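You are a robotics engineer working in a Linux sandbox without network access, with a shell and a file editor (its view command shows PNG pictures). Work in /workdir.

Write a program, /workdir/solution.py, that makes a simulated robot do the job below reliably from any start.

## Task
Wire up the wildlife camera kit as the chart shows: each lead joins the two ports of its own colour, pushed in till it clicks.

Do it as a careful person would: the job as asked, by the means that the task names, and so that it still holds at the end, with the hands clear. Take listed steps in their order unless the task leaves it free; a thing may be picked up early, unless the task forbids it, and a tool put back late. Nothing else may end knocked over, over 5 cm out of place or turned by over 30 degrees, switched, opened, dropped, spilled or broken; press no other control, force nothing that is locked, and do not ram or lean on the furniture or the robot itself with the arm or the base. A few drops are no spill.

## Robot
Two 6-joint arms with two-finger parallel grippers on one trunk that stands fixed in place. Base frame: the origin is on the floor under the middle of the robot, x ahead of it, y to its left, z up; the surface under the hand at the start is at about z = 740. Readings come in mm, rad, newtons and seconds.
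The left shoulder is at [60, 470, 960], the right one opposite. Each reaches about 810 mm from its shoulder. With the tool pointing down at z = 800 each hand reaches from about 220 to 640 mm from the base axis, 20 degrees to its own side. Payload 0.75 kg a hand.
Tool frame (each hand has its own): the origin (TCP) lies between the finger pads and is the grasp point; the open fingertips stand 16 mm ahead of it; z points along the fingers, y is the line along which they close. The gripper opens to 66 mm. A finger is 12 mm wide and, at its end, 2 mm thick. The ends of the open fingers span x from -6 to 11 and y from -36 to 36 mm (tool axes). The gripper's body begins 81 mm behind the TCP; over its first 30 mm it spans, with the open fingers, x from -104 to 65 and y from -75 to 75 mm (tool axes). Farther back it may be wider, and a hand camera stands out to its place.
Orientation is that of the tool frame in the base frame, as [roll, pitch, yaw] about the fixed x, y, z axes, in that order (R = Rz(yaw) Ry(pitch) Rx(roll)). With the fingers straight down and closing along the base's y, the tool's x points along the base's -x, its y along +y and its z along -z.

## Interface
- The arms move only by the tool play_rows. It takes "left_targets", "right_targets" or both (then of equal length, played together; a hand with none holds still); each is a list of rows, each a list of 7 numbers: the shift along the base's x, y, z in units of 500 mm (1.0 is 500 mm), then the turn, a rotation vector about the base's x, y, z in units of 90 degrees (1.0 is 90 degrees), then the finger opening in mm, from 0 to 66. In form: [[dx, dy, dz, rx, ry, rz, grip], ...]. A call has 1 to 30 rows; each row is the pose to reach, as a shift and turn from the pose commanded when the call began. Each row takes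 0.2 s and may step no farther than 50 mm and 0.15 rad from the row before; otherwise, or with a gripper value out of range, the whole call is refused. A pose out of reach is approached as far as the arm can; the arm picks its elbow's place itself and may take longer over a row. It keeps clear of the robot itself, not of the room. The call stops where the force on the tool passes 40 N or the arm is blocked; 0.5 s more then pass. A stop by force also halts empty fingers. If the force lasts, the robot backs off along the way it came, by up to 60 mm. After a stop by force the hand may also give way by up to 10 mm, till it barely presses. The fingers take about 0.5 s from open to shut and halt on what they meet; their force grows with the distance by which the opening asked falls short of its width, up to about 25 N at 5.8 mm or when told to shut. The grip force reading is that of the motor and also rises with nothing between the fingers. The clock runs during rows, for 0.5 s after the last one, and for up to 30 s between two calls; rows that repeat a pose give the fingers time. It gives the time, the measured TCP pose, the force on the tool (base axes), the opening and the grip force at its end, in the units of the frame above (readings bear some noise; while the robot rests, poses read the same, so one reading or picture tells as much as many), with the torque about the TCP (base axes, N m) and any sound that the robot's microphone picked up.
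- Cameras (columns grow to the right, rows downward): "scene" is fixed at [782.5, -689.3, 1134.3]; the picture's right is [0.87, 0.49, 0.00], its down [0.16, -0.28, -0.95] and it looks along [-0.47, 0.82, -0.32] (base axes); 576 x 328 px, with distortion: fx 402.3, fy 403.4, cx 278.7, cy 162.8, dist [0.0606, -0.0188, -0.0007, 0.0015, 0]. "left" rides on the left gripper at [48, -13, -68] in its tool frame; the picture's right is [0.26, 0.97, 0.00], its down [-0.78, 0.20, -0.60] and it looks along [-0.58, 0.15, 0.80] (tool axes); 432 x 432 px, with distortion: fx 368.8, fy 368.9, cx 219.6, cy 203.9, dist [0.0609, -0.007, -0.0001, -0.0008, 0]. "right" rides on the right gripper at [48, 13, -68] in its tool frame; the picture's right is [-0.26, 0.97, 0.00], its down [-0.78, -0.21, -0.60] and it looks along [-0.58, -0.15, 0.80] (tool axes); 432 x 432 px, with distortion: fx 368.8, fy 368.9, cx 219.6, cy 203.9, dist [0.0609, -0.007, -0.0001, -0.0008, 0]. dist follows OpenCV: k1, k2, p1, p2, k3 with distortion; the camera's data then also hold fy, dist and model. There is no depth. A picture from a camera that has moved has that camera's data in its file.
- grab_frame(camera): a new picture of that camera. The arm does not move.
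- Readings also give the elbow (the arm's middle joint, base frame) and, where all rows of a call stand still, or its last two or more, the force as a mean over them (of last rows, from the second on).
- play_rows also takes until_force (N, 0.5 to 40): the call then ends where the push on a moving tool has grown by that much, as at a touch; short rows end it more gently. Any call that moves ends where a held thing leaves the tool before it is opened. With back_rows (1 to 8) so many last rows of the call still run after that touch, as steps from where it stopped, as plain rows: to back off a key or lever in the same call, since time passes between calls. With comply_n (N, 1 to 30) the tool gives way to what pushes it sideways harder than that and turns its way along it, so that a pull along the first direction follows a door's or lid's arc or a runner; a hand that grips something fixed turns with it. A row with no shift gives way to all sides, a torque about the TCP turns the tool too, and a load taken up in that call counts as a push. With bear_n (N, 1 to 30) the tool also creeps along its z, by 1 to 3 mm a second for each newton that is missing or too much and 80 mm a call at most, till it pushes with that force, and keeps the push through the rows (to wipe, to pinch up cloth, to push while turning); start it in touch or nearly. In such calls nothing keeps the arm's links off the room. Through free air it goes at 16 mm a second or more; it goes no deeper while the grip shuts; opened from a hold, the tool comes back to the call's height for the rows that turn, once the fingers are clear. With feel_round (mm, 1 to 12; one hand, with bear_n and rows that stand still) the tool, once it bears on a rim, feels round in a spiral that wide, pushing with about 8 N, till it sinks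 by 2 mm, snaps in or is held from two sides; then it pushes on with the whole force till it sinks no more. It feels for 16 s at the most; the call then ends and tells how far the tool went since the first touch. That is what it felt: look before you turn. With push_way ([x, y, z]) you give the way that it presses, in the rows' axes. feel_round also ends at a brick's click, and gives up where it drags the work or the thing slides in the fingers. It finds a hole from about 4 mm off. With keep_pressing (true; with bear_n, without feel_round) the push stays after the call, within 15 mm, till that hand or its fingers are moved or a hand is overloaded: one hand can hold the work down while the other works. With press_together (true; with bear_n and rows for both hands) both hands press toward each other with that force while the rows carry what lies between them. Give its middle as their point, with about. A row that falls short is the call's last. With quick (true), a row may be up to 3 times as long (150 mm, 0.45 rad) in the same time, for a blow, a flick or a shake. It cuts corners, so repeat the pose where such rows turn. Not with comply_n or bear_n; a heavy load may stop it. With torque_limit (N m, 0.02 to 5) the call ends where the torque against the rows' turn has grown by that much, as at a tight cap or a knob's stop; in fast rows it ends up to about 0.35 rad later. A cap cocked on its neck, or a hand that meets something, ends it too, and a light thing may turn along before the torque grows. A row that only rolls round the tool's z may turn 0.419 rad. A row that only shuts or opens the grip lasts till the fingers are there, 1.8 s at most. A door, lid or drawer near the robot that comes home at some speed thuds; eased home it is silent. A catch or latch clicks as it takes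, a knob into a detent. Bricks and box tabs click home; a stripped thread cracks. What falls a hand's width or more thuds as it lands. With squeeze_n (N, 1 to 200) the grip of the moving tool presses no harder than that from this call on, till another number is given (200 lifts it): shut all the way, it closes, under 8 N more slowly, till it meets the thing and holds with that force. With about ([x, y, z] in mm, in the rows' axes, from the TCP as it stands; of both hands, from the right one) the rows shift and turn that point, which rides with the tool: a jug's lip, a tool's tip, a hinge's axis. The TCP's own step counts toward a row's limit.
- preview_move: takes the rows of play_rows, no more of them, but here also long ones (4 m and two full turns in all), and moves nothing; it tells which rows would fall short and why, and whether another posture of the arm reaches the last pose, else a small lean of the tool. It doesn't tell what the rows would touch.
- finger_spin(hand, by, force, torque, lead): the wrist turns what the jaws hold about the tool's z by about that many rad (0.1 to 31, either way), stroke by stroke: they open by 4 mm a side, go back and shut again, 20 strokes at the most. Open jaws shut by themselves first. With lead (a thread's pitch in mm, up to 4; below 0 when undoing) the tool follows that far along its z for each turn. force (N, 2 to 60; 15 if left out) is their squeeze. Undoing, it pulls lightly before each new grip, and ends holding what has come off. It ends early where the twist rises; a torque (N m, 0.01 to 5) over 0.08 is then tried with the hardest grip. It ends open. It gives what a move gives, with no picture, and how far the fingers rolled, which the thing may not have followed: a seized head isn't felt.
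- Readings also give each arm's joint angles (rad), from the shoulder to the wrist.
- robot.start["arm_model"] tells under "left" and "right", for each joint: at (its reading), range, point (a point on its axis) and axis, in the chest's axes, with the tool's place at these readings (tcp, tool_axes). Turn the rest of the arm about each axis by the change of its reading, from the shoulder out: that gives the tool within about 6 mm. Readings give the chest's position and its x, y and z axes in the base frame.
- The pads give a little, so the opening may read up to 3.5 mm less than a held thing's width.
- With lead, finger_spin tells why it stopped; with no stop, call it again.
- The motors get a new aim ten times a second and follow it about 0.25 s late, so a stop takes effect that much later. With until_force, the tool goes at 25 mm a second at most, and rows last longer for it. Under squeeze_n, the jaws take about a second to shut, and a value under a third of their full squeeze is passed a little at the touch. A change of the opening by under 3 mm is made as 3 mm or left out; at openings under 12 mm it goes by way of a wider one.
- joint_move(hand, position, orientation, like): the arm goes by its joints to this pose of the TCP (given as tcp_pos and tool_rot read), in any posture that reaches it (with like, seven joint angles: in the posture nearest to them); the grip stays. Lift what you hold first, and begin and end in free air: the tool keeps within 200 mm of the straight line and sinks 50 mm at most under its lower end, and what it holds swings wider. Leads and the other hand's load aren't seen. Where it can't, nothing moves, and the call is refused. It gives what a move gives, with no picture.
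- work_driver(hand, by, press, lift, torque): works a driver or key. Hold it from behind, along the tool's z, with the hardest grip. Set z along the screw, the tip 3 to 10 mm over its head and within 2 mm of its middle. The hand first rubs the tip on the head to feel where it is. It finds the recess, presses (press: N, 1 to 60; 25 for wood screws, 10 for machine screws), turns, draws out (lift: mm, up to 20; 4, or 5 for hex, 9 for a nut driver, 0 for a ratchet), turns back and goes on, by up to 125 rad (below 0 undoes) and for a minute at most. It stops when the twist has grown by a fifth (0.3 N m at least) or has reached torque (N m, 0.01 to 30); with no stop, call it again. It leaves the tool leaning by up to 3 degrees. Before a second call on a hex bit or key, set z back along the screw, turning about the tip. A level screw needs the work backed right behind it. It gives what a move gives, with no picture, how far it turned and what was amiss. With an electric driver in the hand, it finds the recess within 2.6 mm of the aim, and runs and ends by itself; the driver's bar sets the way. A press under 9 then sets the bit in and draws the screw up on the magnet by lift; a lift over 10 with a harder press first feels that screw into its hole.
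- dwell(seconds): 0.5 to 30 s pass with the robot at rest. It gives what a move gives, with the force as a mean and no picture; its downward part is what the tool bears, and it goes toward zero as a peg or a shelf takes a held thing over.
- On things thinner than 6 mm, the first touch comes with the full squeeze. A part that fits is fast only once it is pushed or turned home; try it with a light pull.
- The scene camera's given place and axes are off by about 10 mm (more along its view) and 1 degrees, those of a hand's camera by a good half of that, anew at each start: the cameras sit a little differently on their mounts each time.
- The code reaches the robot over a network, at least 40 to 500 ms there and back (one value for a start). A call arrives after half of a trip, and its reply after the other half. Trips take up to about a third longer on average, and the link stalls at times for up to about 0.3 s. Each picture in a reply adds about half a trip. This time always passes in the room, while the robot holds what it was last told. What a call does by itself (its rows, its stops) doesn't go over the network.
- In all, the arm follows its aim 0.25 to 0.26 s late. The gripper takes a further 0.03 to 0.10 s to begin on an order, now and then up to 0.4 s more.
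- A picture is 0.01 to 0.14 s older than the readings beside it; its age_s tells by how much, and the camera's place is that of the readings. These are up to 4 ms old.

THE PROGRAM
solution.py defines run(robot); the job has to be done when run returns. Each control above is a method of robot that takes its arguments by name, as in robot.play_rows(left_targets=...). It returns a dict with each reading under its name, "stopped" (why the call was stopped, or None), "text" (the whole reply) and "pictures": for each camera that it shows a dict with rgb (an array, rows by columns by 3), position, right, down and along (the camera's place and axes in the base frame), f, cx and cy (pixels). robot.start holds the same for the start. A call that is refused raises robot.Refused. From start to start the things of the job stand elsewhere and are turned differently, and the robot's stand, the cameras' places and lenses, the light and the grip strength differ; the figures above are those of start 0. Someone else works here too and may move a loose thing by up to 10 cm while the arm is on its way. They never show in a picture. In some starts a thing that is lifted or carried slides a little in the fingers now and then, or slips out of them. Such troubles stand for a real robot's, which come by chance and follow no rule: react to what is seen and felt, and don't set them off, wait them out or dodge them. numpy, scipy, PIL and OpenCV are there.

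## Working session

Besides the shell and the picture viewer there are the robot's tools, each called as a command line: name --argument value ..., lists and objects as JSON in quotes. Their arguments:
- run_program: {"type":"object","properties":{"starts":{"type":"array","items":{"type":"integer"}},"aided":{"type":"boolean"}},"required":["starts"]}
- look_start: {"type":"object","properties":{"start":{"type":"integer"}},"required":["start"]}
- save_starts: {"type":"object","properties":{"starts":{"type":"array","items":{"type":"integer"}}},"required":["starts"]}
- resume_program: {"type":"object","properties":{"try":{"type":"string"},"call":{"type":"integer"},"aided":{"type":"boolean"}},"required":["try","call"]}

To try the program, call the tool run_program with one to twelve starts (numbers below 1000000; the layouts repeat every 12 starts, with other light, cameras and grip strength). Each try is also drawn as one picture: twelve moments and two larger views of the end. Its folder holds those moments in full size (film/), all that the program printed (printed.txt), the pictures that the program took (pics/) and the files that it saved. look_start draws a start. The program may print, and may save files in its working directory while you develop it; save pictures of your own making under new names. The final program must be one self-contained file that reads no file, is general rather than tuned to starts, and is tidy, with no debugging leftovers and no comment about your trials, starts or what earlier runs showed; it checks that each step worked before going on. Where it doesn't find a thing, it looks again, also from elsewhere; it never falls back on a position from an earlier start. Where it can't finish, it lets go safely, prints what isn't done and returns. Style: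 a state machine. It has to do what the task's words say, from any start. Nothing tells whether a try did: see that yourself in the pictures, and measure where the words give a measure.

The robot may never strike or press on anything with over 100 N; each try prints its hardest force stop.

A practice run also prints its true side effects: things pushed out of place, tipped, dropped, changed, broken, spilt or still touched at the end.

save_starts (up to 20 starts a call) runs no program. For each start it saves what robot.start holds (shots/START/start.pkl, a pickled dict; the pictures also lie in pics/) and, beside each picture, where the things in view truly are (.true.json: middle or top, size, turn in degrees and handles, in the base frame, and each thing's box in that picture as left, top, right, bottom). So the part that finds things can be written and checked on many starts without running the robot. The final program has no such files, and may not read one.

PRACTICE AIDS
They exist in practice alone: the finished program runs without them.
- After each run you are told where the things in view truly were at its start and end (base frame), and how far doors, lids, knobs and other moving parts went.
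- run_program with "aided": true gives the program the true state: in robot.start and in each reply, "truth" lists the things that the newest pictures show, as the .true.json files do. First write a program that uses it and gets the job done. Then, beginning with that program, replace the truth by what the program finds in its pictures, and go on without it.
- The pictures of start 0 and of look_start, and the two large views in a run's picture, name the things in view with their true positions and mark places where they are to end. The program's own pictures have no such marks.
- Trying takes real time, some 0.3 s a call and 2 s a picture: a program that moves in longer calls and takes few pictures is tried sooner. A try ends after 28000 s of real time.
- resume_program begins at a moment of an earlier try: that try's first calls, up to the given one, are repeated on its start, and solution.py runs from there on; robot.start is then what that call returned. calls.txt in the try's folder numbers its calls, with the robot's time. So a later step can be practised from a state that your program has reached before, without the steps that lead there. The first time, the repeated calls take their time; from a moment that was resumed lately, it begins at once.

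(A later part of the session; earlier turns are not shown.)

```bash
cd /workdir && cat src/60_job.py
```

```text
# ----------------------------------------------------------------------------------- the job

TRIES_PER_LEAD = 16
SURELY_IN = 6.0  # a tip that reads deeper than this is in the hole, not against the face
# Where the tip is aimed, across and up from the middle of the hole, one try after the other.
AIMS = ((0, 0), (0, 0), (0, 1.3), (0, -1.3), (1.2, 0), (-1.2, 0), (0, 2.5), (0, -2.5))
# How the plug is rocked, in pitch and yaw, while its pin is stuck.
ROCKS = np.radians(((2, 0), (-2, 0), (0, 1.5), (0, -1.5), (4, 0), (-4, 0), (2, 1.5), (-2, -1.5),
                    (-2, 1.5), (2, -1.5), (6.5, 0), (-6.5, 0)))
DRESS_SLACK = 8.0  # what is left of a lead's length when it is drawn out
WRIGGLE = 0.09  # how far a tight plug is turned to and fro about its pin


class Job:
    """The state machine. Each state is a method that returns the next one."""

    def __init__(self, robot):
        self.robot = robot
        self.hands = [Hand(robot, side) for side in SIDES]
        self.site = self.room = self.planner = self.lead = None
        self.hand = None  # the hand at work; the other one rests
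        self.colour = self.port = None  # the lead and the port at work
        self.held = None  # the pose of the plug in that hand, in the tool frame
        self.mouth = None  # the pose of that port as that hand sees it
        self.plan = self.entry = None  # how the lead is taken, and how the port is entered
        self.order = COLOURS
        self.views = {hand: [] for hand in self.hands}
        self.plugs = {colour: [] for colour in COLOURS}  # loose plugs as last seen
        self.cables = dict.fromkeys(COLOURS, NO_POINTS)  # points of the cables as last seen
        self.hints = {colour: [] for colour in COLOURS}  # where lost plugs are likely to be
        self.tries = Counter()  # steps begun, by lead
        self.used = Counter()  # steps begun since a plug last went in, by lead and kind
        self.failures = []  # plans that did not work out
        self.doubted = []  # ports that have to be looked at
        self.inspections = 0

    def work(self):
        state = self.find_row
        after_trouble = {self.find_row: self.report, self.calibrate: self.park, self.overview: self.choose,
                         self.recover: self.free_hand, self.free_hand: self.park, self.park: self.report}
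        while state:
            try:
                state = state()
            except (Setback, self.robot.Refused) as trouble:
                print(f"Setback in {state.__name__}: {trouble}")
                state = after_trouble.get(state, self.recover)

    # ---- moving and looking

    def rest_pose(self, hand):
        return Pose([260, math.copysign(450, hand.chain.shoulder[1]), 1050], tool_axes(0, 0))

    def use(self, hand):
        """Takes the other hand to its rest, and this one too if a stop has put it out of step."""
        if self.hand and not (self.hand is hand and hand.in_step):
            self.hand.follow(self.room.route(self.hand, self.rest_pose(self.hand)))
            self.hand.swing_to(self.rest_pose(self.hand))
        self.hand = hand

    def travel(self, hand, goal, opening):
        self.use(hand)
        if abs(opening - hand.opening) > 1:
            # The fingers open only where there is room for it.
            if self.room.margin(hand, hand.q, opening) < 10:
                hand.follow(self.room.route(hand, hand.chain.within_reach(
                    self.room.clearing(hand.pose.at_height(max(hand.pose.p[2], CARRY_Z + 45))))))
            hand.opening = opening
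        hand.follow(self.room.route(hand, goal))

    def carry_to(self, goal):
        points = np.concatenate([plug_points(self.colour), TAIL])
        self.hand.follow(self.room.route(self.hand, goal, self.held(points)))

    def look_with(self, hand, aim, length, postures):
        """A view of a point, or None if the hand cannot get one."""
        tool = self.room.viewpoint(hand, aim, length, postures)
        if tool is None:
            return None
        try:
            self.travel(hand, tool, 66)
        except NoWay:
            return None
        return hand.look()

    def look_at(self, aim, length, postures):
        """The same with the nearer hand, or with the one at work if that is not much farther."""
        hands = sorted(self.hands, key=lambda h: distance(h.chain.shoulder, aim) - 150 * (h is self.hand))
        return next(filter(None, (self.look_with(hand, aim, length, postures) for hand in hands)), None)

    def scan(self, aim):
        """Looks down at a place on the table and notes its loose plugs and cables; gives the view."""
        aim = np.array([max(aim[0], PLATE_X + 70), aim[1], TABLE_Z])
        view = self.look_at(aim, 320, [(self.site.yaw + swing, tilt) for tilt in (-0.35, -0.15, 0.05, 0.3)
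                                       for swing in (0, 0.6, -0.6, 1.2, -1.2)])
        if view is None:
            return None
        hidden = cv2.dilate(sum(finger_shadows(view, view.hand.width)), np.ones((31, 31)))

        def in_sight(points, margin):
            return view.shows(view.project(points), margin) & (sample(hidden, view.project(points)) == 0)

        for colour in COLOURS:
            found = [fit.pose for fit in find_plugs(view, colour, lambda spot: self.is_loose(view, spot))]
            kept = [plug for plug in self.plugs[colour] if not in_sight(plug(plug_points(colour)), 20).all()
                    and all(distance(plug.p, new.p) > 25 for new in found)]
            self.plugs[colour] = (found + kept)[:len(self.open_ports(colour))]
            old, new = self.cables[colour], find_cable(view, colour, self.plugs[colour])
            new = new[self.site.frame.local(new)[:, 0] < -3]
            self.cables[colour] = np.concatenate([old[~in_sight(old, 8)], new[in_sight(new, 8)]])
        return view

    def is_loose(self, view, spot):
        """Whether something seen at this spot lies on the table, rather than being in a port."""
        raised = view.at_height(view.project(spot), PORT_Z - 5)
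        stubs = [self.site.pose_of(port)(port.plug([-20, 0, 0])) for port in self.site.row if port.plug]
        return (-260 < self.site.frame.local(spot)[0] < -6 and spot[0] > PLATE_X
                and all(distance(raised, stub) > 30 for stub in stubs))

    def table_spots(self, near):
        """Places from which to search the table, the nearest to a point first."""
        middle = self.site.frame.local(np.mean([port.p for port in self.site.row], 0))[1]
        spots = self.site.frame(grid([-125], middle + np.arange(-320, 321, 160), [0]))
        return sorted(spots, key=lambda spot: distance(spot, near))

    def open_ports(self, colour):
        return [port for port in self.site.ports_of(colour) if not port.plug]

    def lose_track(self, hints=()):
        """The lead at work may have moved, so its loose plugs have to be found anew."""
        colour, fresh = self.colour, [*hints, *(plug.p for plug in self.plugs[self.colour])]
        stale = [hint for hint in self.hints[colour] if all(distance(hint, spot) > 80 for spot in fresh)]
        self.hints[colour], self.plugs[colour], self.cables[colour] = (fresh + stale)[:3], [], NO_POINTS

    def grasp(self, sight, approaches):
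        """Closes a hand on a plug as planned, sighting it on the way down; tells whether it is snagged."""
        hand, plug, grip = self.plan[:3]
        opening = opening_for(grip, BODY_GAP)
        tool = plug @ grip
        self.travel(hand, hover_pose(tool), opening + 5)
        for height in (HOVER, 16, 0, 0, 0):
            if height == 16:
                hand.settle(hover_pose(tool, height), 1.5)
            elif height == 0:
                if hand.pose.local(tool.p)[2] > 9:
                    hand.go(hover_pose(tool, 6))
                hand.go(tool, free=False)
            view = hand.look()
            plug = sight(view, plug, 21 if height == HOVER else 5)
            if plug is None:
                raise Setback(f"the {self.colour} plug is not where it was seen")
            hand.opening = opening
            tool = next((near for near in approaches(plug, grip, tool)
                         if self.room.margin_at(hand, near, opening) > 0), None)
            if tool is None:
                raise Setback(f"there is no room to grasp the {self.colour} plug")
            error = np.abs(plug.R.T @ (tool.p - hand.pose.p))
            if (error < (3.5, 2.5, 2)).all():
                break
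        if error[1:].max() > 4.5 or abs(plug.local(hand.pose(PAD))[0]) > BODY[0] - 2:
            raise Setback(f"the fingers did not get round the {self.colour} plug")
        self.held = squared(plug.inverse() @ hand.pose).inverse()
        hand.grip(0)
        self.check_width()
        return is_snagged(view, self.colour, plug)

    def lift(self):
        """Grasps a lying plug and lifts it off the table."""
        snagged = self.grasp(self.sight_lying, approaches_to_lying)
        self.plugs[self.colour].remove(self.plan.handle)
        self.lose_track()
        self.room = Room(self.site, tether=self.lead.tether())
        if snagged:
            self.slip_out()
        self.hand.go(self.hand.chain.within_reach(hover_pose(self.hand.pose, 30)))
        self.check_width()

    def slip_out(self):
        """Draws the held plug backward with its pin down, so that a cable across it slides off."""
        hand, plug = self.hand, righted(self.hand.pose @ self.held, 0).at_height(LYING_Z)
        for length, pitch, swing in grid((60, 45, 30), (0.3, 0), (0, 0.5, -0.5)):
            back = -length * direction(swing)
            tools = [plug.stepped(share * back + (4 + 36 * pitch) * UP, [0, pitch, 0]) @ self.held.inverse()
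                     for share in (0.15, 1)]
            if all(self.room.margin_at(hand, tool, 0, self.held(TAIL)) > LEAST_MARGIN for tool in tools):
                for tool in tools:
                    hand.go(tool, free=False)
                return

    def set_down(self, place):
        tool = place.moved(2 * UP) @ self.held.inverse()
        self.carry_to(tool.moved(30 * UP))
        self.hand.go(tool.moved(8 * UP))
        self.hand.go(tool, free=False)

    def sight_lying(self, view, plug, reach):
        """The pose of a plug that lies flat on the table, or else on something, near a guess."""
        steps, hidden = np.linspace(-reach, reach, 15), sum(finger_shadows(view, view.hand.width))
        search = grid(steps, steps, [0]), grid([0], [0], steps[::2] / 50)
        fit = track_plug(view, self.colour, righted(plug, 0), hidden, (8, 8, 2, 0.01, 0.01, 0.2), *search)
        if not fit or fit.share < 0.9:
            tipped = track_plug(view, self.colour, plug, hidden, (8, 8, 4, 0.2, 0.2, 0.2), *search)
            fit = better(fit, tipped, 0.05)
        # From close by, a poor fit shows that the plug is still there but does not place it better.
        return fit and (plug if fit.share < 0.85 and reach < 10 else fit.pose)

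    def sight_plugged(self, view, plug, reach):
        """The pose of a plug that is in the port at work, near a guess."""
        mouth, sideways = self.site.pose_of(self.port), (-2, 0, 2)
        plug = mouth.stepped([mouth.local(plug.p)[0], 0, 0], [roll_of(mouth.inverse() @ plug), 0, 0])
        hidden = sum(finger_shadows(view, view.hand.width), ring_shadow(view, mouth))
        fit = track_plug(view, self.colour, plug, hidden, (8, 1.5, 1.5, 0.3, 0.003, 0.003),
                         grid(np.linspace(-reach, reach, 21), sideways, sideways),
                         grid(np.arange(-3, 4) * reach / 80, [0], [0]))
        return fit and fit.pose

    def check_width(self):
        if not 11 < self.hand.width < 16.2:
            raise Setback(f"the {self.colour} plug is not squarely in the fingers")

    def check_hold(self):
        """Looks at the plug in the hand, which may have slid; gives the view."""
        self.check_width()
        view, steps = self.hand.look(), np.linspace(-12, 12, 13)
        hidden = finger_shadows(view, 2 * BODY[1])[0] + ring_shadow(view, self.site.pose_of(self.port))
        plug = view.tool @ self.held
        fit = track_plug(view, self.colour, plug, hidden, (0.7, 0.3, 0.7, 0.01, 0.008, 0.008))
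        if not fit or fit.share < 0.85:
            fit = better(fit, track_plug(view, self.colour, plug, hidden, (6, 0.3, 4, 0.01, 0.2, 0.008),
                                         grid(steps, [0], steps), grid([0], steps / 24, [0])), 0.12)
        held = fit and view.tool.inverse() @ fit.pose
        if held and held.R[:, 0] @ self.held.R[:, 0] > 0.8 and (np.abs(held.local(PAD)) < BODY + 5).all():
            self.held = held
        return view

    def hand_shadow(self, view):
        """What the fingers and the plug between them hide."""
        plug = view.shadow((view.tool @ self.held)(plug_points(self.colour)))
        return cv2.dilate(sum(finger_shadows(view, 2 * BODY[1]), plug), np.ones((7, 7)))

    def sight_port(self, view, sigma):
        """Measures the hole in a view of the hand that holds the plug."""
        mouth = track_ring(view, self.colour, self.mouth, sigma, self.hand_shadow(view))
        self.mouth = mouth or self.mouth
        return mouth is not None

    def tool_at(self, depth, across=0.0, up=0.0, rock=(0, 0), roll=0.0):
        plug = entering(self.colour, depth, self.entry.roll + roll, self.entry.slant)
        pivot = max(0, depth - 4)
        mouth = self.mouth.stepped([pivot, across, up], [0, *rock]).stepped([-pivot, 0, 0])
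        return mouth @ plug @ self.held.inverse()

    @property
    def tip(self):
        """The tip of the held plug in the frame of the port."""
        return self.mouth.local((self.hand.pose @ self.held)([BODY[0] + PIN[self.colour], 0, 0]))

    def stands(self, view):
        """A few poses before the port in which there is room and the ring shows past the hand."""
        hidden, rim = self.hand_shadow(view), self.mouth(RING_RADIUS * CIRCLE)
        load, rated = self.held(np.concatenate([plug_points(self.colour), TAIL])), []
        for spot in grid((-24, -16, -10, -6), range(-18, 19, 6), (-12, -6, 0, 8)):
            tool = self.tool_at(*spot)
            pixels = view.project(view.tool(tool.local(rim)))
            seen = np.mean(view.shows(pixels) & (sample(hidden, pixels) < 0.5))
            rated.append((np.linalg.norm(spot[1:]) / 80 - spot[0] / 400 - min(seen, 0.7)
                          + tightness(self.room.leeway(self.hand, tool, 0, load)) / 10, tool))
        return [tool for cost, tool in sorted(rated, key=lambda pair: pair[0])[:4] if cost < math.inf]

    def let_go(self):
        """Opens the fingers and draws them back."""
        hand = self.hand
        hand.relax()
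        hand.grip(BODY_GAP)
        self.held = None
        ways_out = [hover_pose(hand.pose, 30).moved(shift)
                    for shift in (np.zeros(3), -12 * self.site.frame.R[:, 0], 12 * UP, [12, 0, 0])]
        hand.go(max(map(hand.chain.within_reach, ways_out),
                    key=lambda tool: min(12, self.room.margin_at(hand, tool, hand.opening))))
< truncated lines 279-374 >
...      self.search()
        self.lead, ports = self.lead_planner(), self.open_ports(self.colour)
        plugs = sorted(self.plugs[self.colour], key=lambda plug: -self.site.frame.local(plug.p)[1])
        if len(plugs) == 2:
            pairs = list(itertools.permutations(End(plug, [port]) for plug, port in zip(plugs, ports)))
        else:
            pairs = [(End(plug, ports), None) for plug in plugs]
        least, chosen = math.inf, None
        for state, cost, make_plan in ((self.take_up, 0.0, self.lead.take_up),
                                       (self.shift, 2.5, self.lead.shift),
                                       (self.tow, 3.5, self.lead.tow)):
            cost += 2.5 * self.used[self.colour, state.__name__]
            for pair in pairs:
                plan = cost < least and make_plan(*pair, least - cost)
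                if plan:
                    least, chosen, self.plan = cost + plan.cost, state, plan
        if not chosen:
            chosen, self.plan = self.tow, self.tow_blindly(ports)
        self.used[self.colour, chosen.__name__] += 1
        return chosen

    def lead_planner(self):
        others = [colour for colour in COLOURS if colour != self.colour]
        body = grid(range(-14, 15, 2), (-5, 0, 5), [0])
        clutter = np.concatenate([self.cables[colour] for colour in others]
                                 + [plug(body) for colour in others for plug in self.plugs[colour]])
        return LeadPlanner(self.planner, self.colour, self.cables[self.colour], clutter, self.failures)

    def tow_blindly(self, ports):
        """A plan to tow the far stretch of a cable whose plug is out of sight or out of reach."""
        for spot in self.table_spots(ports[0].p):
            self.scan(spot)
        self.lead, cable = self.lead_planner(), self.cables[self.colour]
        for end in cable[np.argsort(-distance(cable, ports[0].p))][:600:100]:
            plug = pointing(end, 2 * end - cable[distance(cable, end) < 25].mean(0))
            plan = self.lead.tow(End(plug, ports), None, math.inf, sure=False)
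            if plan:
                return plan
        raise Setback(f"no hand can get at the {self.colour} lead")

    def search(self):
        """Looks for the loose plugs of the lead at work, first where they are likely to be."""
        self.lose_track()
        ports, hints = self.site.ports_of(self.colour), list(self.hints[self.colour])
        for port in ports:
            if port.plug:
                reach = SPAN[self.colour] - 60
                hints = [port.p + (hint - port.p) * min(1, reach / distance(hint, port.p)) for hint in hints]
        for spot in hints + self.table_spots((hints + [ports[0].p])[0]):
            self.scan(spot)
            if len(self.plugs[self.colour]) == len(self.open_ports(self.colour)):
                break

    def take_up(self):
        self.port = self.plan.goal
        self.lift()
        return self.dress if self.lead.anchor and self.room.near_plate(self.lead.anchor) else self.carry

    def dress(self):
        """Draws the lead out along the row, so that it stays bent away from the plate at its other end."""
        self.check_hold()
        tether, inward = self.lead.tether(), self.site.frame.R[:, 0]
        way = unit(unit(self.port.p - self.lead.anchor.p) - 0.15 * inward + 0.08 * UP)
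        tail = tether.anchor + (tether.length - 25 - DRESS_SLACK) * way
        for swing in (0.0, 0.5, 1.5):
            with contextlib.suppress(NoWay):
                plug = pointing(tail, tail + way + swing * inward).stepped([25, 0, 0])
                self.carry_to(plug @ self.held.inverse())
                self.hand.settle(plug @ self.held.inverse(), 2.5)
                break
        return self.carry

    def carry(self):
        """Brings the plug before its port and measures both."""
        view = self.check_hold()
        self.entry = self.planner.entry(self.hand, self.port, self.held)
        if not self.entry:
            raise Setback(f"held like this, the {self.colour} plug cannot reach its port")
        self.mouth, before = self.site.pose_of(self.port), self.held
        for stand in self.stands(view):
            self.carry_to(stand)
            self.hand.settle(stand, 2.5)
            seen = self.sight_port(self.check_hold(), 2.0)
            if np.linalg.norm(before.way_to(self.held) * [1, 1, 1, 50, 50, 50]) > 5:
                return self.carry
            if seen:
                return self.enter
        raise Setback(f"the {self.colour} port is not in sight")

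    def enter(self):
        """Creeps up to the hole and tries till the pin is in it."""
        hand, axis = self.hand, self.mouth.R[:, 0]
        for aim in AIMS:
            hand.go(self.tool_at(-7, *aim))
            hand.settle(self.tool_at(-4.5, *aim), 1.2)
            view = hand.look()
            self.sight_port(view, 0.8)
            if self.used[self.colour, "snag"] < 3 and is_snagged(view, self.colour, view.tool @ self.held):
                self.used[self.colour, "snag"] += 1
                raise Setback(f"another cable would be caught behind the {self.colour} plug")
            for depth in (-3, -1.5):
                hand.go(self.tool_at(depth, *aim))
            for depth in (1, 3.5):
                hand.go(self.tool_at(depth, *aim), free=False)
            for force in (1, 2.5, 4, 6, 8):
                if self.tip[0] > SURELY_IN or distance(self.tip[1:], aim) > 3.5:
                    break
                hand.press(self.tool_at(self.tip[0] + 2, *aim), self.mouth.p, force * axis)
            self.check_width()
            if self.tip[0] > SURELY_IN:
                self.mouth = self.mouth.stepped([0, *self.tip[1:]])
                return self.push
            hand.go(self.tool_at(-6, *self.tip[1:]), free=False)
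            if aim in AIMS[1::3]:
                for stand in self.stands(self.check_hold())[:1]:
                    hand.settle(stand, 2.5)
                    self.sight_port(self.check_hold(), 1.5)
        raise Setback(f"the {self.colour} pin does not find its hole")

    def push(self):
        """Pushes along the pin till it clicks: rocking where it jams, wriggling where it is tight."""
        hand, pin, force, stalls = self.hand, PIN[self.colour], 2.0, 0
        rock, rocks, roll = np.zeros(2), list(ROCKS), WRIGGLE
        self.room, hand.clicked = Room(self.site, self.port), False
        while not hand.clicked and stalls < 7 and self.tip[0] < pin + 4:
            depth, across, up = self.tip
            holds, roll = depth > holding_depth(self.colour), -roll
            self.port.plug = entering(self.colour, min(depth, pin), self.entry.roll)
            # The harder the push, the less of it comes from aiming ahead, which also bears sideways.
            spot = depth + np.interp(force, (4.5, 7, 15), (4, 2, 1)), across / 2, up / 2
            goal, turned = self.tool_at(*spot, rock), self.tool_at(*spot, rock, roll)
            if holds and depth < pin - 3 and self.room.margin_at(hand, goal, 0) < LEAST_MARGIN:
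                break
            if holds and force > 9 and self.room.margin_at(hand, turned, 0) > LEAST_MARGIN:
                goal = turned
            if self.port.bottomed and depth > pin - 4 and force > 25:
                hand.clicked = True  # it has stayed home, so it cannot click again
                break
            stopped = hand.press(goal, self.mouth.p, force * self.mouth.R[:, 0])
            self.check_width()
            if self.tip[0] - depth > 1.0:
                continue
            if force > 6 and rocks and not holds:
                rock, force = rocks.pop(0), force + 0.5
                continue
            if stopped or force >= MOST_PUSH:
                rock, stalls = ROCKS[stalls] / 2, stalls + 1
            force = min(force + 2.5, MOST_PUSH)
        return self.release

    def release(self):
        port, hand = self.port, self.hand
        hand.relax()
        depth = self.tip[0]
        port.clicked = hand.clicked and depth > PIN[self.colour] - 6
        port.bottomed |= port.clicked or depth > PIN[self.colour] - 1.5
        port.plug = entering(self.colour, PIN[self.colour] if port.clicked else depth, self.entry.roll)
        self.planner = PortPlanner(self.site, self.hands)
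        if port.clicked:
            self.used.clear()
        self.let_go()
        return self.choose

    def regrip(self):
        """Takes a new hold of a plug that is part way in."""
        self.port = port = self.plan.goal
        self.room = Room(self.site, port)
        try:
            self.grasp(self.sight_plugged, lambda plug, grip, _: [plug @ grip])
        except Setback:
            self.doubted = [port]
            raise
        # The plug is in line with its port, so the port's axis is where the hand has the plug.
        mouth = self.site.pose_of(port)
        plug = mouth.inverse() @ self.hand.pose @ self.held
        self.mouth, self.entry = mouth.stepped([0, *plug.p[1:]]), Entry(roll_of(plug), 0.0, 0.0)
        return self.push

    def shift(self):
        """Puts a plug down in a place from which it can be taken to its port."""
        self.lift()
        self.set_down(self.plan.goal)
        return self.leave

    def tow(self):
        """Pinches the cable behind a plug that cannot be grasped, and draws it to a better place."""
        hand, piece, grip, goal = self.plan[:4]
        self.travel(hand, hover_pose(piece @ grip), opening_for(grip, CABLE_GAP))
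        for height in (HOVER, 20):
            hand.settle(hover_pose(piece @ grip, height), 2)
            piece = track_cable(hand.look(), self.colour, piece)
            if piece is None:
                raise Setback(f"the {self.colour} cable is not where it was seen")
            if self.room.margin_at(hand, piece @ grip, hand.opening) < 0:
                raise Setback(f"there is no room to pinch the {self.colour} cable")
        self.touch_down(piece @ grip)
        hand.grip(0)
        hand.go(hand.chain.within_reach(hover_pose(hand.pose, 20)))
        if not 1.2 < hand.width < opening_for(grip, 5):
            raise Setback(f"the fingers did not get the {self.colour} cable alone")
        self.room = Room(self.site, tether=self.plan.tether)
        tool = goal @ squared(grip)
        hand.follow(self.room.route(hand, hand.chain.within_reach(tool.moved(25 * UP + 15 * goal.R[:, 0]))))
        hand.go(tool.moved(5 * UP), free=False)
        return self.leave

    def leave(self):
        """Lets go of a lead that has been moved."""
        self.lose_track([self.plan.goal.p])
        self.used[self.colour, "take_up"] = 0
        self.let_go()
        return self.choose

    def touch_down(self, tool):
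        """Lowers the open fingers in small steps till their tips rest on the table."""
        hand = self.hand
        hand.go(tool.moved(12 * UP))
        for height in range(5, -10, -2):
            hand.go(tool.moved(height * UP), free=height > 3)
            if hand.pose.p[2] - tool.p[2] - height > 2:
                break
        hand.press(hand.pose.moved(-1.2 * UP), hand.pose.p, np.zeros(3))

    # ---- states: troubles and the end

    def recover(self):
        """Lets go of whatever the hand has, in its port or on the table."""
        hand = self.hand
        self.failures += [self.plan] if self.plan else []
        if self.held is not None and 11 < hand.width < 19:
            if self.mouth and self.tip[0] > SURELY_IN and np.linalg.norm(self.tip[1:]) < 5:
                return self.release
            if self.mouth and np.linalg.norm(self.tip) < 12:
                hand.go(self.tool_at(-8, *self.tip[1:]), free=False)
            self.lay_down()
        return self.free_hand

    def lay_down(self):
        """Puts the plug in the hand down where it can be taken anew."""
        plug = self.hand.pose @ self.held
        if plug.p[2] > LYING_Z + 12:
            end = End(righted(plug, 0), [self.port] if self.port else self.open_ports(self.colour))
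            lead = self.lead_planner()
            _, place = lead.best_drop(self.hand, self.hand.q, self.held.inverse(), lead.drops(end, None),
                                      lead.tether(), math.inf)
            self.set_down(place or self.room.clearing(end.plug.at_height(LYING_Z)))

    def free_hand(self):
        """Opens the fingers, gets clear, and notes what has to be looked at again."""
        hand = self.hand
        self.lose_track([hand.pose.p] if hand.opening == 0 else [])
        if self.port and self.port.plug and self.port not in self.doubted:
            self.doubted.append(self.port)
        if hand.opening == 0 or hand.pose.p[2] < CARRY_Z - 15:
            self.let_go()
        return self.choose

    def inspect(self):
        """Looks whether the plugs are in their ports, and how deep."""
        self.room, sound = Room(self.site), True
        while self.doubted:
            port = self.doubted.pop()
            if port.plug:
                self.colour, self.port = port.colour, port
                self.inspect_port(port)
                sound &= port.clicked
        if sound and self.inspections:
            self.inspections = math.inf
        self.planner = PortPlanner(self.site, self.hands)
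        return self.choose

    def inspect_port(self, port):
        """A plug counts as drawn out only if none of several views shows it home."""
        mouth, pin, depths = self.site.pose_of(port), PIN[port.colour], []
        for swing in (0.5, -0.5, 0.0):
            postures = [(self.site.yaw + s, tilt) for tilt in (-0.1, 0.15, 0.4) for s in (swing, 0, -swing)]
            view = self.look_at(mouth([-15, 0, 0]), 190, postures)
            if view and any(distance(middle, port.p) < 12 for middle in find_rings(view, port.colour)):
                port.plug, port.clicked, port.bottomed = None, False, False
                self.lose_track([port.p])
                return
            seen = view and self.sight_plugged(view, mouth @ port.plug, pin)
            if seen:
                plug = mouth.inverse() @ seen
                depths.append((plug([BODY[0] + pin, 0, 0])[0], roll_of(plug)))
                if max(depths)[0] > pin - 3:
                    break
        if depths:
            depth, roll = max(depths)
            port.clicked &= depth > pin - 4.5
            port.plug = entering(port.colour, pin if port.clicked else depth, roll)

    def park(self):
        """Opens the hand at work if it is still shut, and takes it to its rest."""
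        if self.hand and self.hand.opening == 0:
            self.hand.grip(BODY_GAP)
        self.use(None)
        return self.report

    def report(self):
        for colour in COLOURS:
            if not (self.site and self.site.complete and all(p.clicked for p in self.site.ports_of(colour))):
                print(f"Not done: the {colour} lead is not plugged in at both ends.")
        return None


def run(robot):
    Job(robot).work()
```

```bash
cd /workdir && cat src/50_room.py src/40_site.py
```

```text
# --------------------------------------------------------------------------------- clearance

PLATE_X, PLATE_Z = 175.5, 836.0  # front edge and top of the plate that carries the arms
CARRY_Z = TABLE_Z + 75.0  # a TCP this high is clear of the leads, also of those plugged in

# The slabs of each device, about its port: from depth, height to depth, height; width, thickness.
DEVICES = {"yellow": [(0, 32, 60, 32, 76, 64), (1, 72, 72, 110, 112, 5)],
           "red": [(0, 36.5, 85, 36.5, 66, 73)],
           "blue": [(0, 31, 60, 31, 76, 62), (22, 62, 62, 111, 100, 10)],
           "green": [(0, 60, 60, 60, 76, 120), (-10, 121, 70, 121, 86, 6)]}
RECORDER_SLAB = (0, 33, 120, 33, 54, 66)
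UNKNOWN_ROW_SLAB = (-20, 65, 140, 65, 2000, 130)
CHART_SLAB = (130, 135, 500, 135, 2000, 270)

# A lead that is plugged in at one end lets the hand that holds it get no farther from there.
Tether = namedtuple("Tether", "anchor length")


def loft(*sections):
    """Points on the skin between cross sections (z, least x, most x, least y, most y)."""
    def spaced(first, last):
        return np.linspace(first, last, math.ceil(np.abs(np.subtract(last, first)).max() / 10) + 1)

    parts = []
    for first, last in zip(sections, sections[1:]):
        for z, x0, x1, y0, y1 in spaced(first, last):
            parts += [grid(spaced(x0, x1), (y0, y1), [z]), grid((x0, x1), spaced(y0, y1), [z])]
    return np.concatenate(parts)


@functools.lru_cache(maxsize=None)
def hand_points(side, opening):
    """Points on the fingers, their rail, the cameras and the wrist, in the tool frame."""
    finger = loft((16, -1.3, 8.6, 0, 2), (-40, -22, 21, 0, 25), (-52, -28, 25, 0, 27), (-76, -22, 19, 0, 27))
    finger += [0, max(opening, 2 * BODY[1]) / 2, 0]
    camera = (-22, -4) if side == "left" else (4, 22)
    return np.concatenate([finger, finger * [1, -1, 1],
                           loft((-77, -27, 17, -75, 75), (-102, -27, 17, -75, 75)),
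                           loft((-66, 43, 60, *camera), (-86, 43, 60, *camera)),
                           loft((-88, -42, -27, -20, 20), (-95, -104, -27, -22, 22),
                                (-140, -104, -35, -22, 22)),
                           loft((-102, -35, 35, -35, 35), (-HAND_LENGTH, -35, 35, -35, 35))[::3]])


def plate_gap(points):
    beyond = np.column_stack([points[:, 0] - PLATE_X, points[:, 2] - PLATE_Z])
    return np.min(np.linalg.norm(np.maximum(beyond, 0), axis=1) + np.minimum(beyond.max(1), 0))


class Room:
    """What a hand must keep clear of, and the ways around it."""

    def __init__(self, site, busy_port=None, tether=None):
        self.site, self.tether, self.boxes = site, tether, []
        self.add_slab(site.frame, *CHART_SLAB)
        if not site.complete:
            self.add_slab(site.frame, *UNKNOWN_ROW_SLAB)
        for port in site.row:
            for slab in [RECORDER_SLAB] if site.in_recorder(port) else DEVICES[port.colour]:
                self.add_slab(site.pose_of(port).at_height(TABLE_Z), *slab)
            if port.plug and port is not busy_port:
                self.boxes.append((site.pose_of(port) @ port.plug.stepped([-5, 0, 0]), BODY + [5, 0, 0]))

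    def add_slab(self, frame, x0, z0, x1, z1, width, thickness):
        pose = frame.stepped([(x0 + x1) / 2, 0, (z0 + z1) / 2], [0, -math.atan2(z1 - z0, x1 - x0), 0])
        self.boxes.append((pose, np.array([math.hypot(x1 - x0, z1 - z0), width, thickness]) / 2))

    def gap(self, points):
        """The least distance of points from the devices, the chart and the plate."""
        least, middle = plate_gap(points), points.mean(0)
        radius = distance(points, middle).max()
        for pose, half in self.boxes:
            if np.linalg.norm(np.maximum(np.abs(pose.local(middle)) - half, 0)) - radius < min(least, 40):
                beyond = np.abs(pose.local(points)) - half
                gaps = np.linalg.norm(np.maximum(beyond, 0), axis=1) + np.minimum(beyond.max(1), 0)
                least = min(least, gaps.min())
        return least

    def margin(self, hand, q, opening, load=NO_POINTS):
        """How much room a hand has, with points of its load, at these joint angles."""
        own, tool = hand_points(hand.side, round(opening)), hand.chain.pose(q)
        points = tool(np.concatenate([own, load]))
        # The robot refuses poses that by its own readings would touch the plate.
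        as_read = plate_gap(hand.chain.pose(q - hand.offsets)(own)) + 2
        slack = self.tether.length - distance(tool.p, self.tether.anchor) + 10 if self.tether else math.inf
        return min(self.gap(points), as_read, points[:, 2].min() - TABLE_Z + 15, slack)

    def margin_at(self, hand, tool, opening, load=NO_POINTS):
        """The same for a pose; nothing if the arm does not reach it."""
        q = hand.chain.inverse(tool)
        return -math.inf if q is None else self.margin(hand, q, opening, load)

    def leeway(self, hand, tool, opening, load=NO_POINTS):
        """How far a pose may be off before the hand touches something or no longer reaches it."""
        q = hand.chain.inverse(tool)
        reach = hand.chain.leeway(q)
        return reach if reach < 0 else min(2 * reach, self.margin(hand, q, opening, load))

    def near_plate(self, port):
        """Whether a cable that runs straight out of a port may come to lean on the plate."""
        return self.site.pose_of(port)([-140, 0, 0])[0] < PLATE_X + 5

    def clearing(self, pose):
        """The pose, moved level to the open part of the table."""
        inward = self.site.frame.R[:, 0]
        for _ in range(8):
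            pose = pose.moved(-max(0, self.site.frame.local(pose.p)[0] + 100) * inward)
            pose = pose.moved([max(0, PLATE_X + 110 - pose.p[0]), 0, 0])
        return pose

    def ways(self, now, goal):
        """Lists of poses that lead to a goal, the plainest first."""
        if min(now.p[2], goal.p[2]) > CARRY_Z - 5 or distance(now.p[:2], goal.p[:2]) < 30:
            yield [goal]
        for height in CARRY_Z + np.array([0, 45, 95, 150]):
            up, over = (pose.at_height(max(height, pose.p[2])) for pose in (now, goal))
            yield [up, over, goal]
            yield [up, self.clearing(up), self.clearing(over), over, goal]
            yield [self.clearing(up), self.clearing(over), goal]

    def route(self, hand, goal, load=NO_POINTS):
        """Joint angles along the first way to a goal that is clear, or else the clearest."""
        best_lack, best = math.inf, None
        for *vias, _ in self.ways(hand.pose, goal):
            route = [hand.q]
            for pose in [*map(hand.chain.within_reach, vias), goal]:
                leg = hand.chain.route(route[-1], pose, 25 if len(load) else 36)
                if leg is None:
                    break
                route += leg + leg[-1:] if np.abs(leg[-1] - route[-1]).max() > 0.004 else []
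            else:
                lack = self.lack(hand, np.array(route), load)
                if lack < best_lack:
                    best_lack, best = lack, route
                if lack <= 0:
                    break
        if best_lack > 10:
            raise NoWay(f"the {hand.side} hand finds no clear way")
        return best

    def lack(self, hand, route, load):
        """By how much a route is too tight; near its ends it may be as tight as they are."""
        steps = np.concatenate([np.linspace(a, b, 2, endpoint=False) for a, b in zip(route, route[1:])]
                               + [route[-1:]])
        opening = max(hand.opening, hand.width)
        margins = np.array([self.margin(hand, q, opening, load) for q in steps])
        places = np.array([hand.chain.pose(q).p for q in steps])
        wanted = np.minimum(*(margins[end] - 1.5 + 0.12 * distance(places, places[end]) for end in (0, -1)))
        return np.max(np.minimum(wanted, 18) - margins)

    def viewpoint(self, hand, aim, length, postures):
        """The first pose, out of (heading, tilt) pairs, from which a hand can look at a point."""
        for heading, tilt in postures:
            camera = Pose(R=tool_axes(heading, tilt)) @ hand.mount
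            tool = Pose(aim - camera([0, 0, length]), tool_axes(heading, tilt))
            sight = np.linspace(aim, tool(hand.mount.p), 20)
            if plate_gap(sight) > 20 and self.leeway(hand, tool, 66) > 25:
                return tool
        return None


# ------------------------------------------------------------------- ports and calibration

VIEW_SLACK = np.repeat([2.0, 0.005], 3)  # what the calibration leaves open in a single view
HAND_SIGMAS = np.r_[0.015, 0.015, 0.02, 0.035, 0.035, 0.035, [7.0] * 3, [0.009] * 3, 0.2]


class Port:
    def __init__(self, colour, p):
        self.colour, self.p = colour, p
        self.sightings = 0
        self.plug = None  # the pose of the plug that is in it, in the port's frame
        self.clicked = False
        self.bottomed = False  # whether that plug has ever been all the way in


class Site:
    """The row of ports. It is estimated together with the errors of both arms and cameras."""

    def __init__(self, hands, origin, yaw):
        self.hands, self.origin, self.yaw = hands, origin, yaw
        self.ports, self.views, self.fingers = [], [], []

    @classmethod
    def from_rings(cls, hands, rings):
        """The row that most of the ring middles lie along, or None if too few agree."""
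        rings, best = np.array(rings).reshape(-1, 3), []
        for a, b in itertools.combinations(rings, 2):
            if distance(a, b) > 200:
                near = rings[np.abs((rings - a) @ unit(np.cross(b - a, UP))) < 25]
                best = max(best, near, key=len)
        if len(best) < 4:
            return None
        origin = best.mean(0)
        normal = np.linalg.svd(best[:, :2] - origin[:2])[2][1]
        normal *= np.sign(normal @ origin[:2])
        return cls(hands, origin, math.atan2(normal[1], normal[0]))

    @property
    def frame(self):
        """On the table under the ports: x into the devices, y along the row."""
        return Pose(self.origin, level(self.yaw)).at_height(TABLE_Z)

    @property
    def row(self):
        return [port for colour in COLOURS for port in self.ports_of(colour)]

    @property
    def complete(self):
        """Whether every colour has one port in the recorder and one in a device of its own."""
        return all(sorted(map(self.in_recorder, self.ports_of(colour))) == [False, True]
                   for colour in COLOURS)

    def in_recorder(self, port):
        return any(0 < distance(port.p, other.p) < 70 for other in self.row)

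    def pose_of(self, port):
        return Pose(port.p, level(self.yaw))

    def ports_of(self, colour):
        """The two best seen ports of a colour, the left one first."""
        own = sorted((p for p in self.ports if p.colour == colour), key=lambda p: -p.sightings)
        return sorted(own[:2], key=lambda port: -self.frame.local(port.p)[1])

    def overlap(self, *colours):
        """Whether these leads share a stretch of the row."""
        spans = self.frame.local([[port.p for port in self.ports_of(colour)] for colour in colours])[..., 1]
        return spans.min(1).max() < spans.max(1).min()

    def add_view(self, view):
        """Notes the rings that a view shows."""
        view.rings, view.slack = [], np.zeros(6)
        for colour in COLOURS:
            for middle in find_rings(view, colour):
                if abs(self.frame.local(middle)[0]) > 45:
                    continue
                fit = fit_outline(view, view.strength(colour), ring_outline,
                                  Pose(middle, level(self.yaw)), [30, 30, 30, 0.001, 0.1, 0.15])
                if not fit or fit.share < 0.9 or fit.rms > 0.3 or abs(fit.pose.p[2] - PORT_Z) > 35:
                    continue
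                port = next((p for p in self.ports
                             if p.colour == colour and distance(p.p, middle) < 70), None)
                if port is None:
                    port = Port(colour, middle)
                    self.ports.append(port)
                port.sightings += 1
                view.rings.append((port, fit.edges))
        if view.rings:
            self.views.append(view)

    def add_fingers(self, views):
        """Finds the open fingers in views of one hand, which ties its camera to its fingertips."""
        hand, view = views[0].hand, copy.copy(views[0])
        light = np.percentile([v.rgb.max(2) for v in views], 80, axis=0).astype(np.float32)
        dark = np.maximum(cv2.blur(cv2.dilate(light, np.ones((25, 25))), (9, 9)) - light, 0)
        view.pose, view.bloom, outline = hand.read_mount, 0.0, finger_outline(hand.width)
        _, guess = best_shift(view, -np.log(light + 10), outline, Pose(), grid(*[range(-20, 21, 2)] * 3), 5)
        fit = fit_outline(view, dark, outline, guess, [8, 8, 8, 0.009, 0.009, 0.009], (12, 8, 5, 3, 3))
        if fit and len(fit.edges.points) >= 18:
            self.fingers.append((view, fit.edges))
            hand.mount_error[:3] = -fit.pose.p
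            return True
        return False

    def adjust(self, rounds=6):
        """Bundle adjustment over all views so far."""
        count = 28 + 3 * len(self.ports)
        for _ in range(rounds):
            matrix, vector, slacks = np.zeros((count, count)), np.zeros(count), []
            for slope, error in self.prior_terms(count):
                matrix += slope.T @ slope
                vector += slope.T @ error
            for view in self.views:
                slope, own, error = self.view_terms(view, count)
                inverse = np.linalg.inv(own.T @ own + np.diag(VIEW_SLACK ** -2))
                link, pull = own.T @ slope, own.T @ error + view.slack / VIEW_SLACK ** 2
                matrix += slope.T @ slope - link.T @ inverse @ link
                vector += slope.T @ error - link.T @ inverse @ pull
                slacks.append((view, inverse @ link, inverse @ pull))
            step = -np.linalg.solve(matrix, vector)
            for view, link, pull in slacks:
                view.slack = view.slack - pull - link @ step
            for hand, part in zip(self.hands, step[:26].reshape(2, 13)):
                hand.correct(part)
            self.origin = self.origin + step[27] * self.frame.R[:, 0]
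            self.yaw += step[26]
            for port, part in zip(self.ports, step[28:].reshape(-1, 3)):
                port.p = port.p + part
        self.merge_twins()

    def merge_twins(self):
        """A port that was first seen far off its place may have been noted twice."""
        for port, twin in itertools.combinations(list(self.ports), 2):
            alike = port.colour == twin.colour and distance(port.p, twin.p) < 35
            if alike and {port, twin} <= set(self.ports):
                port.sightings += twin.sightings
                self.ports.remove(twin)
                for view in self.views:
                    view.rings = [(port if seen is twin else seen, edges) for seen, edges in view.rings]

    def prior_terms(self, count):
        """Weighted slopes and errors of what is known without the rings."""
        columns, frame = np.eye(count), self.frame
        for k, hand in enumerate(self.hands):
            values = np.r_[hand.offsets, hand.mount_error, hand.bloom - 0.25]
            yield columns[13 * k:13 * k + 13] / HAND_SIGMAS[:, None], values / HAND_SIGMAS
        for view, edges in self.fingers:
            view.pose, first = view.hand.mount, 13 * self.hands.index(view.hand) + 6
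            error, gradient = view.misfit(edges.points, edges)
            slope = -np.hstack([gradient, np.cross(edges.points - view.pose.p, gradient)])
            yield slope @ columns[first:first + 6] / 0.7, error / 0.7
        yield columns[26:28] * [[1], [0.01]], np.zeros(2)
        for k, port in enumerate(self.ports):
            own, (depth, side, _) = columns[28 + 3 * k:31 + 3 * k], frame.local(port.p)
            inward, along, up = frame.R.T @ own
            slope = [inward + side * columns[26] - columns[27], up, 0.01 * along]
            weight = 2.0 / (1 + depth ** 2 / 100 + (port.p[2] - PORT_Z) ** 2 / 100)
            yield weight * np.array(slope), weight * np.array([depth, port.p[2] - PORT_Z, 0])

    def view_terms(self, view, count):
        """Weighted slopes (by the shared and by the view's own unknowns) and errors of one view."""
        hand, first = view.hand, 13 * self.hands.index(view.hand)
        hand.place(view)
        view.pose = view.pose.moved(view.slack[:3], view.slack[3:])
        by_hand = np.hstack([hand.chain.jacobian(view.read_q + hand.offsets, view.pose.p),
                             np.kron(np.eye(2), view.tool.R)])
        terms = []
        for port, edges in view.rings:
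            points = self.pose_of(port)(edges.points)
            error, gradient = view.misfit(points, edges)
            own = -np.hstack([gradient, np.cross(points - view.pose.p, gradient)])
            slope, column = np.zeros((len(error), count)), 28 + 3 * self.ports.index(port)
            slope[:, first:first + 13] = np.column_stack([own @ by_hand, np.ones_like(error)])
            slope[:, 26] = np.cross(points - port.p, gradient)[:, 2]
            slope[:, column:column + 3] = gradient
            weight = 1 / math.sqrt(0.4 ** 2 + np.mean(error ** 2))
            terms.append((weight * slope, weight * own, weight * error))
        return [np.concatenate(part) for part in zip(*terms)]
```

```bash
cd /workdir && sed -n 275,378p src/60_job.py; cat dev/corn.py; cat build.py; cat dev/full.py
```

```text
        ways_out = [hover_pose(hand.pose, 30).moved(shift)
                    for shift in (np.zeros(3), -12 * self.site.frame.R[:, 0], 12 * UP, [12, 0, 0])]
        hand.go(max(map(hand.chain.within_reach, ways_out),
                    key=lambda tool: min(12, self.room.margin_at(hand, tool, hand.opening))))

    # ---- states: getting to know the table

    def find_row(self):
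        """Looks round from high up till the row of ports is in sight."""
        rings = []
        for k, (x, y, heading, tilt) in enumerate((
                (300, 190, -0.6, 0.1), (290, 190, 0.1, 0.0), (260, 250, 0.7, -0.1), (330, 300, -0.9, 0.3),
                (240, 150, 0.0, 0.3), (400, 250, 0.0, 0.3), (380, 380, 0.6, 0.2))):
            for hand, sign in zip(self.hands, (1, -1)):
                with contextlib.suppress(self.robot.Refused):
                    hand.swing_to(Pose([x, sign * y, 1000], tool_axes(sign * heading, tilt)))
                self.views[hand].append(hand.look())
                rings += [ring for colour in COLOURS for ring in find_rings(self.views[hand][-1], colour)]
            self.site = Site.from_rings(self.hands, rings)
            if self.site and k > 0:
                break
        for hand in self.hands:
            hand.swing_to(self.rest_pose(hand))
        if not self.site:
            raise Setback("the ports are not in sight")
        for view in itertools.chain(*self.views.values()):
            self.site.add_view(view)
        self.site.adjust()
        return self.calibrate

    def calibrate(self):
        """Takes both hands along the row, to find every port and the errors of arms and cameras."""
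        postures = itertools.cycle(((0.5, 0.45, 210), (-0.5, 0.05, 240), (0.0, 0.3, 170),
                                    (0.6, 0.0, 230), (-0.55, 0.45, 200)))
        for sweep in range(3):
            for hand, sign in zip(self.hands, (1, -1)):
                for side in sign * (np.arange(-540, 541, 90) + 30 * sweep):
                    self.view_row(hand, self.site.frame([0, side, PORT_Z - TABLE_Z]), postures)
                if all(view.hand is not hand for view, _ in self.site.fingers):
                    self.site.add_fingers(self.views[hand])
                self.site.adjust()
            if self.site.complete and len(self.site.fingers) == 2:
                break
        if not self.site.complete:
            raise Setback("not all eight ports are in sight")
        return self.overview

    def view_row(self, hand, aim, postures):
        site = self.site
        if min(distance(port.p, aim) for port in site.row) > (70 if site.complete else 170):
            return
        swing, tilt, length = next(postures)
        self.room = Room(site)
        view = self.look_with(hand, aim, length, [(site.yaw + s, t) for t in (tilt, 0.25, 0.0, 0.5, -0.25)
                                                  for s in (swing, 0, -swing)])
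        if view:
            self.views[hand].append(view)
            site.add_view(view)
            site.adjust(3)

    def overview(self):
        self.room, self.planner = Room(self.site), PortPlanner(self.site, self.hands)
        spots = self.table_spots(self.site.frame([0, math.copysign(900, self.hand.pose.p[1]), 0]))
        across = sum(map(crossings, filter(None, map(self.scan, spots))), Counter())
        depth = {colour: max((self.site.frame.local(plug.p)[0] for plug in plugs), default=-300)
                 for colour, plugs in self.plugs.items()}
        # A lead comes before those that it lies across; plugs that lie near the devices are taken
        # before other cables hang over them.
        self.order = min(itertools.permutations(COLOURS), key=lambda order: sum(
            1000 * (across[late, early] > across[early, late] + 12) + max(0, depth[late] - depth[early])
            for early, late in itertools.combinations(order, 2)))
        return self.choose

    # ---- states: plugging in

    def choose(self):
        """Decides on the next step for the first lead that is not done."""
        todo = [colour for colour in self.order if self.tries[colour] < TRIES_PER_LEAD
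                and not all(port.clicked for port in self.site.ports_of(colour))]
        if not todo and self.inspections < 3:
            self.doubted, self.inspections = self.site.row, self.inspections + 1
        if self.doubted:
            return self.inspect
        if not todo:
            return self.park
        self.colour = colour = min(todo, key=lambda colour: self.tries[colour] // 8)
        self.tries[colour] += 1
        self.port = self.mouth = self.plan = None
        self.room = Room(self.site)
        for port in self.site.ports_of(colour):
            if port.plug and not port.clicked:
                self.plan = self.planner.regrip(port)
                if not self.plan:
                    raise Setback(f"no hand can get at the {colour} plug in its port")
                return self.regrip
        return self.examine

    def examine(self):
        """Finds the loose ends of the lead at work and decides what to do with which."""
        self.search()
        self.lead, ports = self.lead_planner(), self.open_ports(self.colour)
        plugs = sorted(self.plugs[self.colour], key=lambda plug: -self.site.frame.local(plug.p)[1])
        if len(plugs) == 2:
            pairs = list(itertools.permutations(End(plug, [port]) for plug, port in zip(plugs, ports)))
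import pickle,glob,sys
for run in sorted(glob.glob('/workdir/runs/'+sys.argv[1]+'*')):
    r=pickle.load(open(run+'/rec.pkl','rb')); snaps=sum('snap' in str(x[2].get('heard')) for x in r)
    print(run.split('/')[-1],'snaps',snaps,end=' ')
    for name in ('yellow lead','green lead'):
        for x in r[::-1]:
            t=[o for o in (x[2].get('truth') or []) if o['name']==name]
            if t:
                c=min(t[0]['corners'],key=lambda c:c[0])
                if c[0]<235: print(name,'nearest',c,end=' ')
                break
    print([l.split('dressed')[1].strip() for l in open(run+'/log.txt') if 'dressed' in l])
import sys,glob
parts=sorted(glob.glob('/workdir/src/*.py'))+(['/workdir/dev/wrap.py','/workdir/dev/'+sys.argv[1]+'.py'] if len(sys.argv)>1 else [])
open('/workdir/solution.py','w').write(''.join(open(p).read() for p in parts).rstrip()+'\n')
# ---- full job with logging
import os
STATES = 'find_row calibrate overview choose examine shift leave take_up dress carry enter push release regrip tow recover free_hand inspect park report'.split()
JOB = [None]
LIMITS = dict(setbacks=9, sim=1800, cpu=1200, stop=None, calls=9999)
class Watchdog(Exception): pass
COUNT = [0]
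def n(): return JOB[0].robot.n
def on_state(name):
    def before(job):
        log(f'[{job.robot.n} {job.robot.t:.0f}s] {name}', job.colour or '', job.hand.side if job.hand else '')
        if name in ('choose', 'carry', 'enter', 'recover', 'inspect', 'tow', 'regrip', 'take_up', 'shift'):
            job.next_state = name; job.call = job.robot.n; freeze(job, f'job_{job.robot.n}_{name}.pkl')
        COUNT[0] += name == 'recover'
        if name == 'choose' and (COUNT[0] >= LIMITS['setbacks'] or job.robot.t > LIMITS['sim'] or job.robot.n > LIMITS['calls'] or time.process_time() > LIMITS['cpu']) or name == LIMITS['stop']:
            raise Watchdog
    return before
def after_state(job, r):
    pass
for name in STATES: hook(Job, name, None, on_state(name))
hook(Job, 'calibrate', lambda j, r: report(j))
hook(Job, 'overview', lambda j, r: log('   plugs', {c: [hs(p) for p in v] for c, v in j.plugs.items()}, j.order))
def pick_info(j, r):
    if r.__name__ in ('take_up', 'regrip', 'shift', 'tow'):
        k = j.plan
        log('   plan', r.__name__, j.colour, k.hand.side, hs(k.handle), gs(k.grip), '->', k.goal.p, 'h%.0f' % math.degrees(k.goal.heading) if isinstance(k.goal, Pose) else '', 'cost %.1f' % k.cost, '| plugs', [hs(p) for p in j.plugs[j.colour]])
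hook(Job, 'choose', pick_info); hook(Job, 'examine', pick_info)
hook(Job, 'scan', lambda j, r, aim: log(f'   {n()} scan', np.array(aim), j.hand.side, {c[0]: len(v) for c, v in j.plugs.items()}))
hook(Job, 'grasp', lambda j, r, *a: log(f'   {n()} grasped', ps(j.held), 'w', j.hand.width, 'wanted', ps(j.plan.grip.inverse())))
hook(Job, 'dress', lambda j, r: log(f'   {n()} dressed', hs(j.hand.pose @ j.held), 'len %.1f' % distance((j.hand.pose @ j.held)([-25, 0, 0]), j.lead.tether().anchor), 'F', j.hand.force))
hook(Job, 'slip_out', lambda j, r: log(f'   {n()} slipped out'))
hook(Job, 'check_hold', lambda j, r: log(f'   {n()} hold', ps(j.held), 'w', j.hand.width))
hook(Job, 'sight_port', lambda j, r, v, s: log(f'   {n()} sight', r, j.site.pose_of(j.port).local(j.mouth.p), 'tip', j.tip))
hook(Job, 'inspect_port', lambda j, r, p: log(f'   {n()} inspected', p.colour, ps(p.plug), p.clicked))
_cable = track_cable
def track_cable(view, colour, guess):
    r = _cable(view, colour, guess); log(f'     {n()} cable', ps(r and guess.inverse() @ r)); return r
hook(Job, 'touch_down', lambda j, r, t: log(f'   {n()} touched', t.local(j.hand.pose.p), 'F', j.hand.force))
hook(Job, 'release', lambda j, r: log(f'   {n()} released', ps(j.port.plug), j.port.clicked))
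hook(Job, 'carry', lambda j, r: log('   entry', np.degrees(j.entry[:2]), '%.1f' % j.entry.cost))
def moved(h, r, *a, **k):
    j = JOB[0]
    if j.held is not None and getattr(j, 'mouth', None) is not None and j.port is not None and np.linalg.norm(j.tip) < 45:
        log(f'     {n()} tip', j.tip, 'F', h.force @ j.mouth.R, 'w', h.width, ('ff %.0f' % np.linalg.norm(a[2])) if len(a) == 3 else '')
hook(Hand, 'go', moved); hook(Hand, 'press', moved)
_track = track_plug
def track_plug(view, colour, guess, *a):
    fit = _track(view, colour, guess, *a)
    log(f'     {n()} track', 'None' if fit is None else f'{ps(guess.inverse() @ fit.pose)} sh {fit.share:.2f} n {len(fit.edges.points)} rms {fit.rms:.2f}')
    return fit
_print = print
def print(*a, **k):
    log('>>', *a)
    if not str(a[0]).startswith('Setback'): _print(*a, **k)
def experiment(robot):
    if os.path.exists('/workdir/dev/RESUME'):
        jobs = [(thaw(l.split()[0], robot), int(l.split()[1])) for l in open('/workdir/dev/RESUME') if l.strip()]
        job, more = min(jobs, key=lambda p: sum(distance(h.read_pose.p, robot.start[h.side + '_tcp_pos']) for h in p[0].hands))
        robot.n = job.call; JOB[0] = job; LIMITS['calls'] = job.call + more
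        first = getattr(job, job.next_state)
        def resume():
            del job.find_row; return first
        job.find_row = resume
    else:
        job = JOB[0] = Job(robot)
    try: job.work()
    except Watchdog:
        print('watchdog')
        if os.path.exists('/workdir/dev/SHOW'):
            job.room = Room(job.site)
            for port in job.site.row:
                if port.plug and job.room.near_plate(port):
                    for aim, post in (([-70, 0, -10], (0.9, -0.3)), ([-90, 0, -10], (-0.3, 0.0))):
                        job.look_at(job.site.pose_of(port)(aim) + [30, 0, 0], 260, [(job.site.yaw * (1 - 2 * post[0]) + s, t) for t in (post[1], -0.1, 0.1) for s in (0, .4, -.4, .8, -.8)])
                    job.use(None); robot.grab_frame(camera='scene')
                    _print([o for o in robot.truth or [] if o['name'] == port.colour + ' lead'])
    _print('setbacks', COUNT[0])
    job.next_state = 'choose'; job.call = robot.n; freeze(job, 'job.pkl')
```

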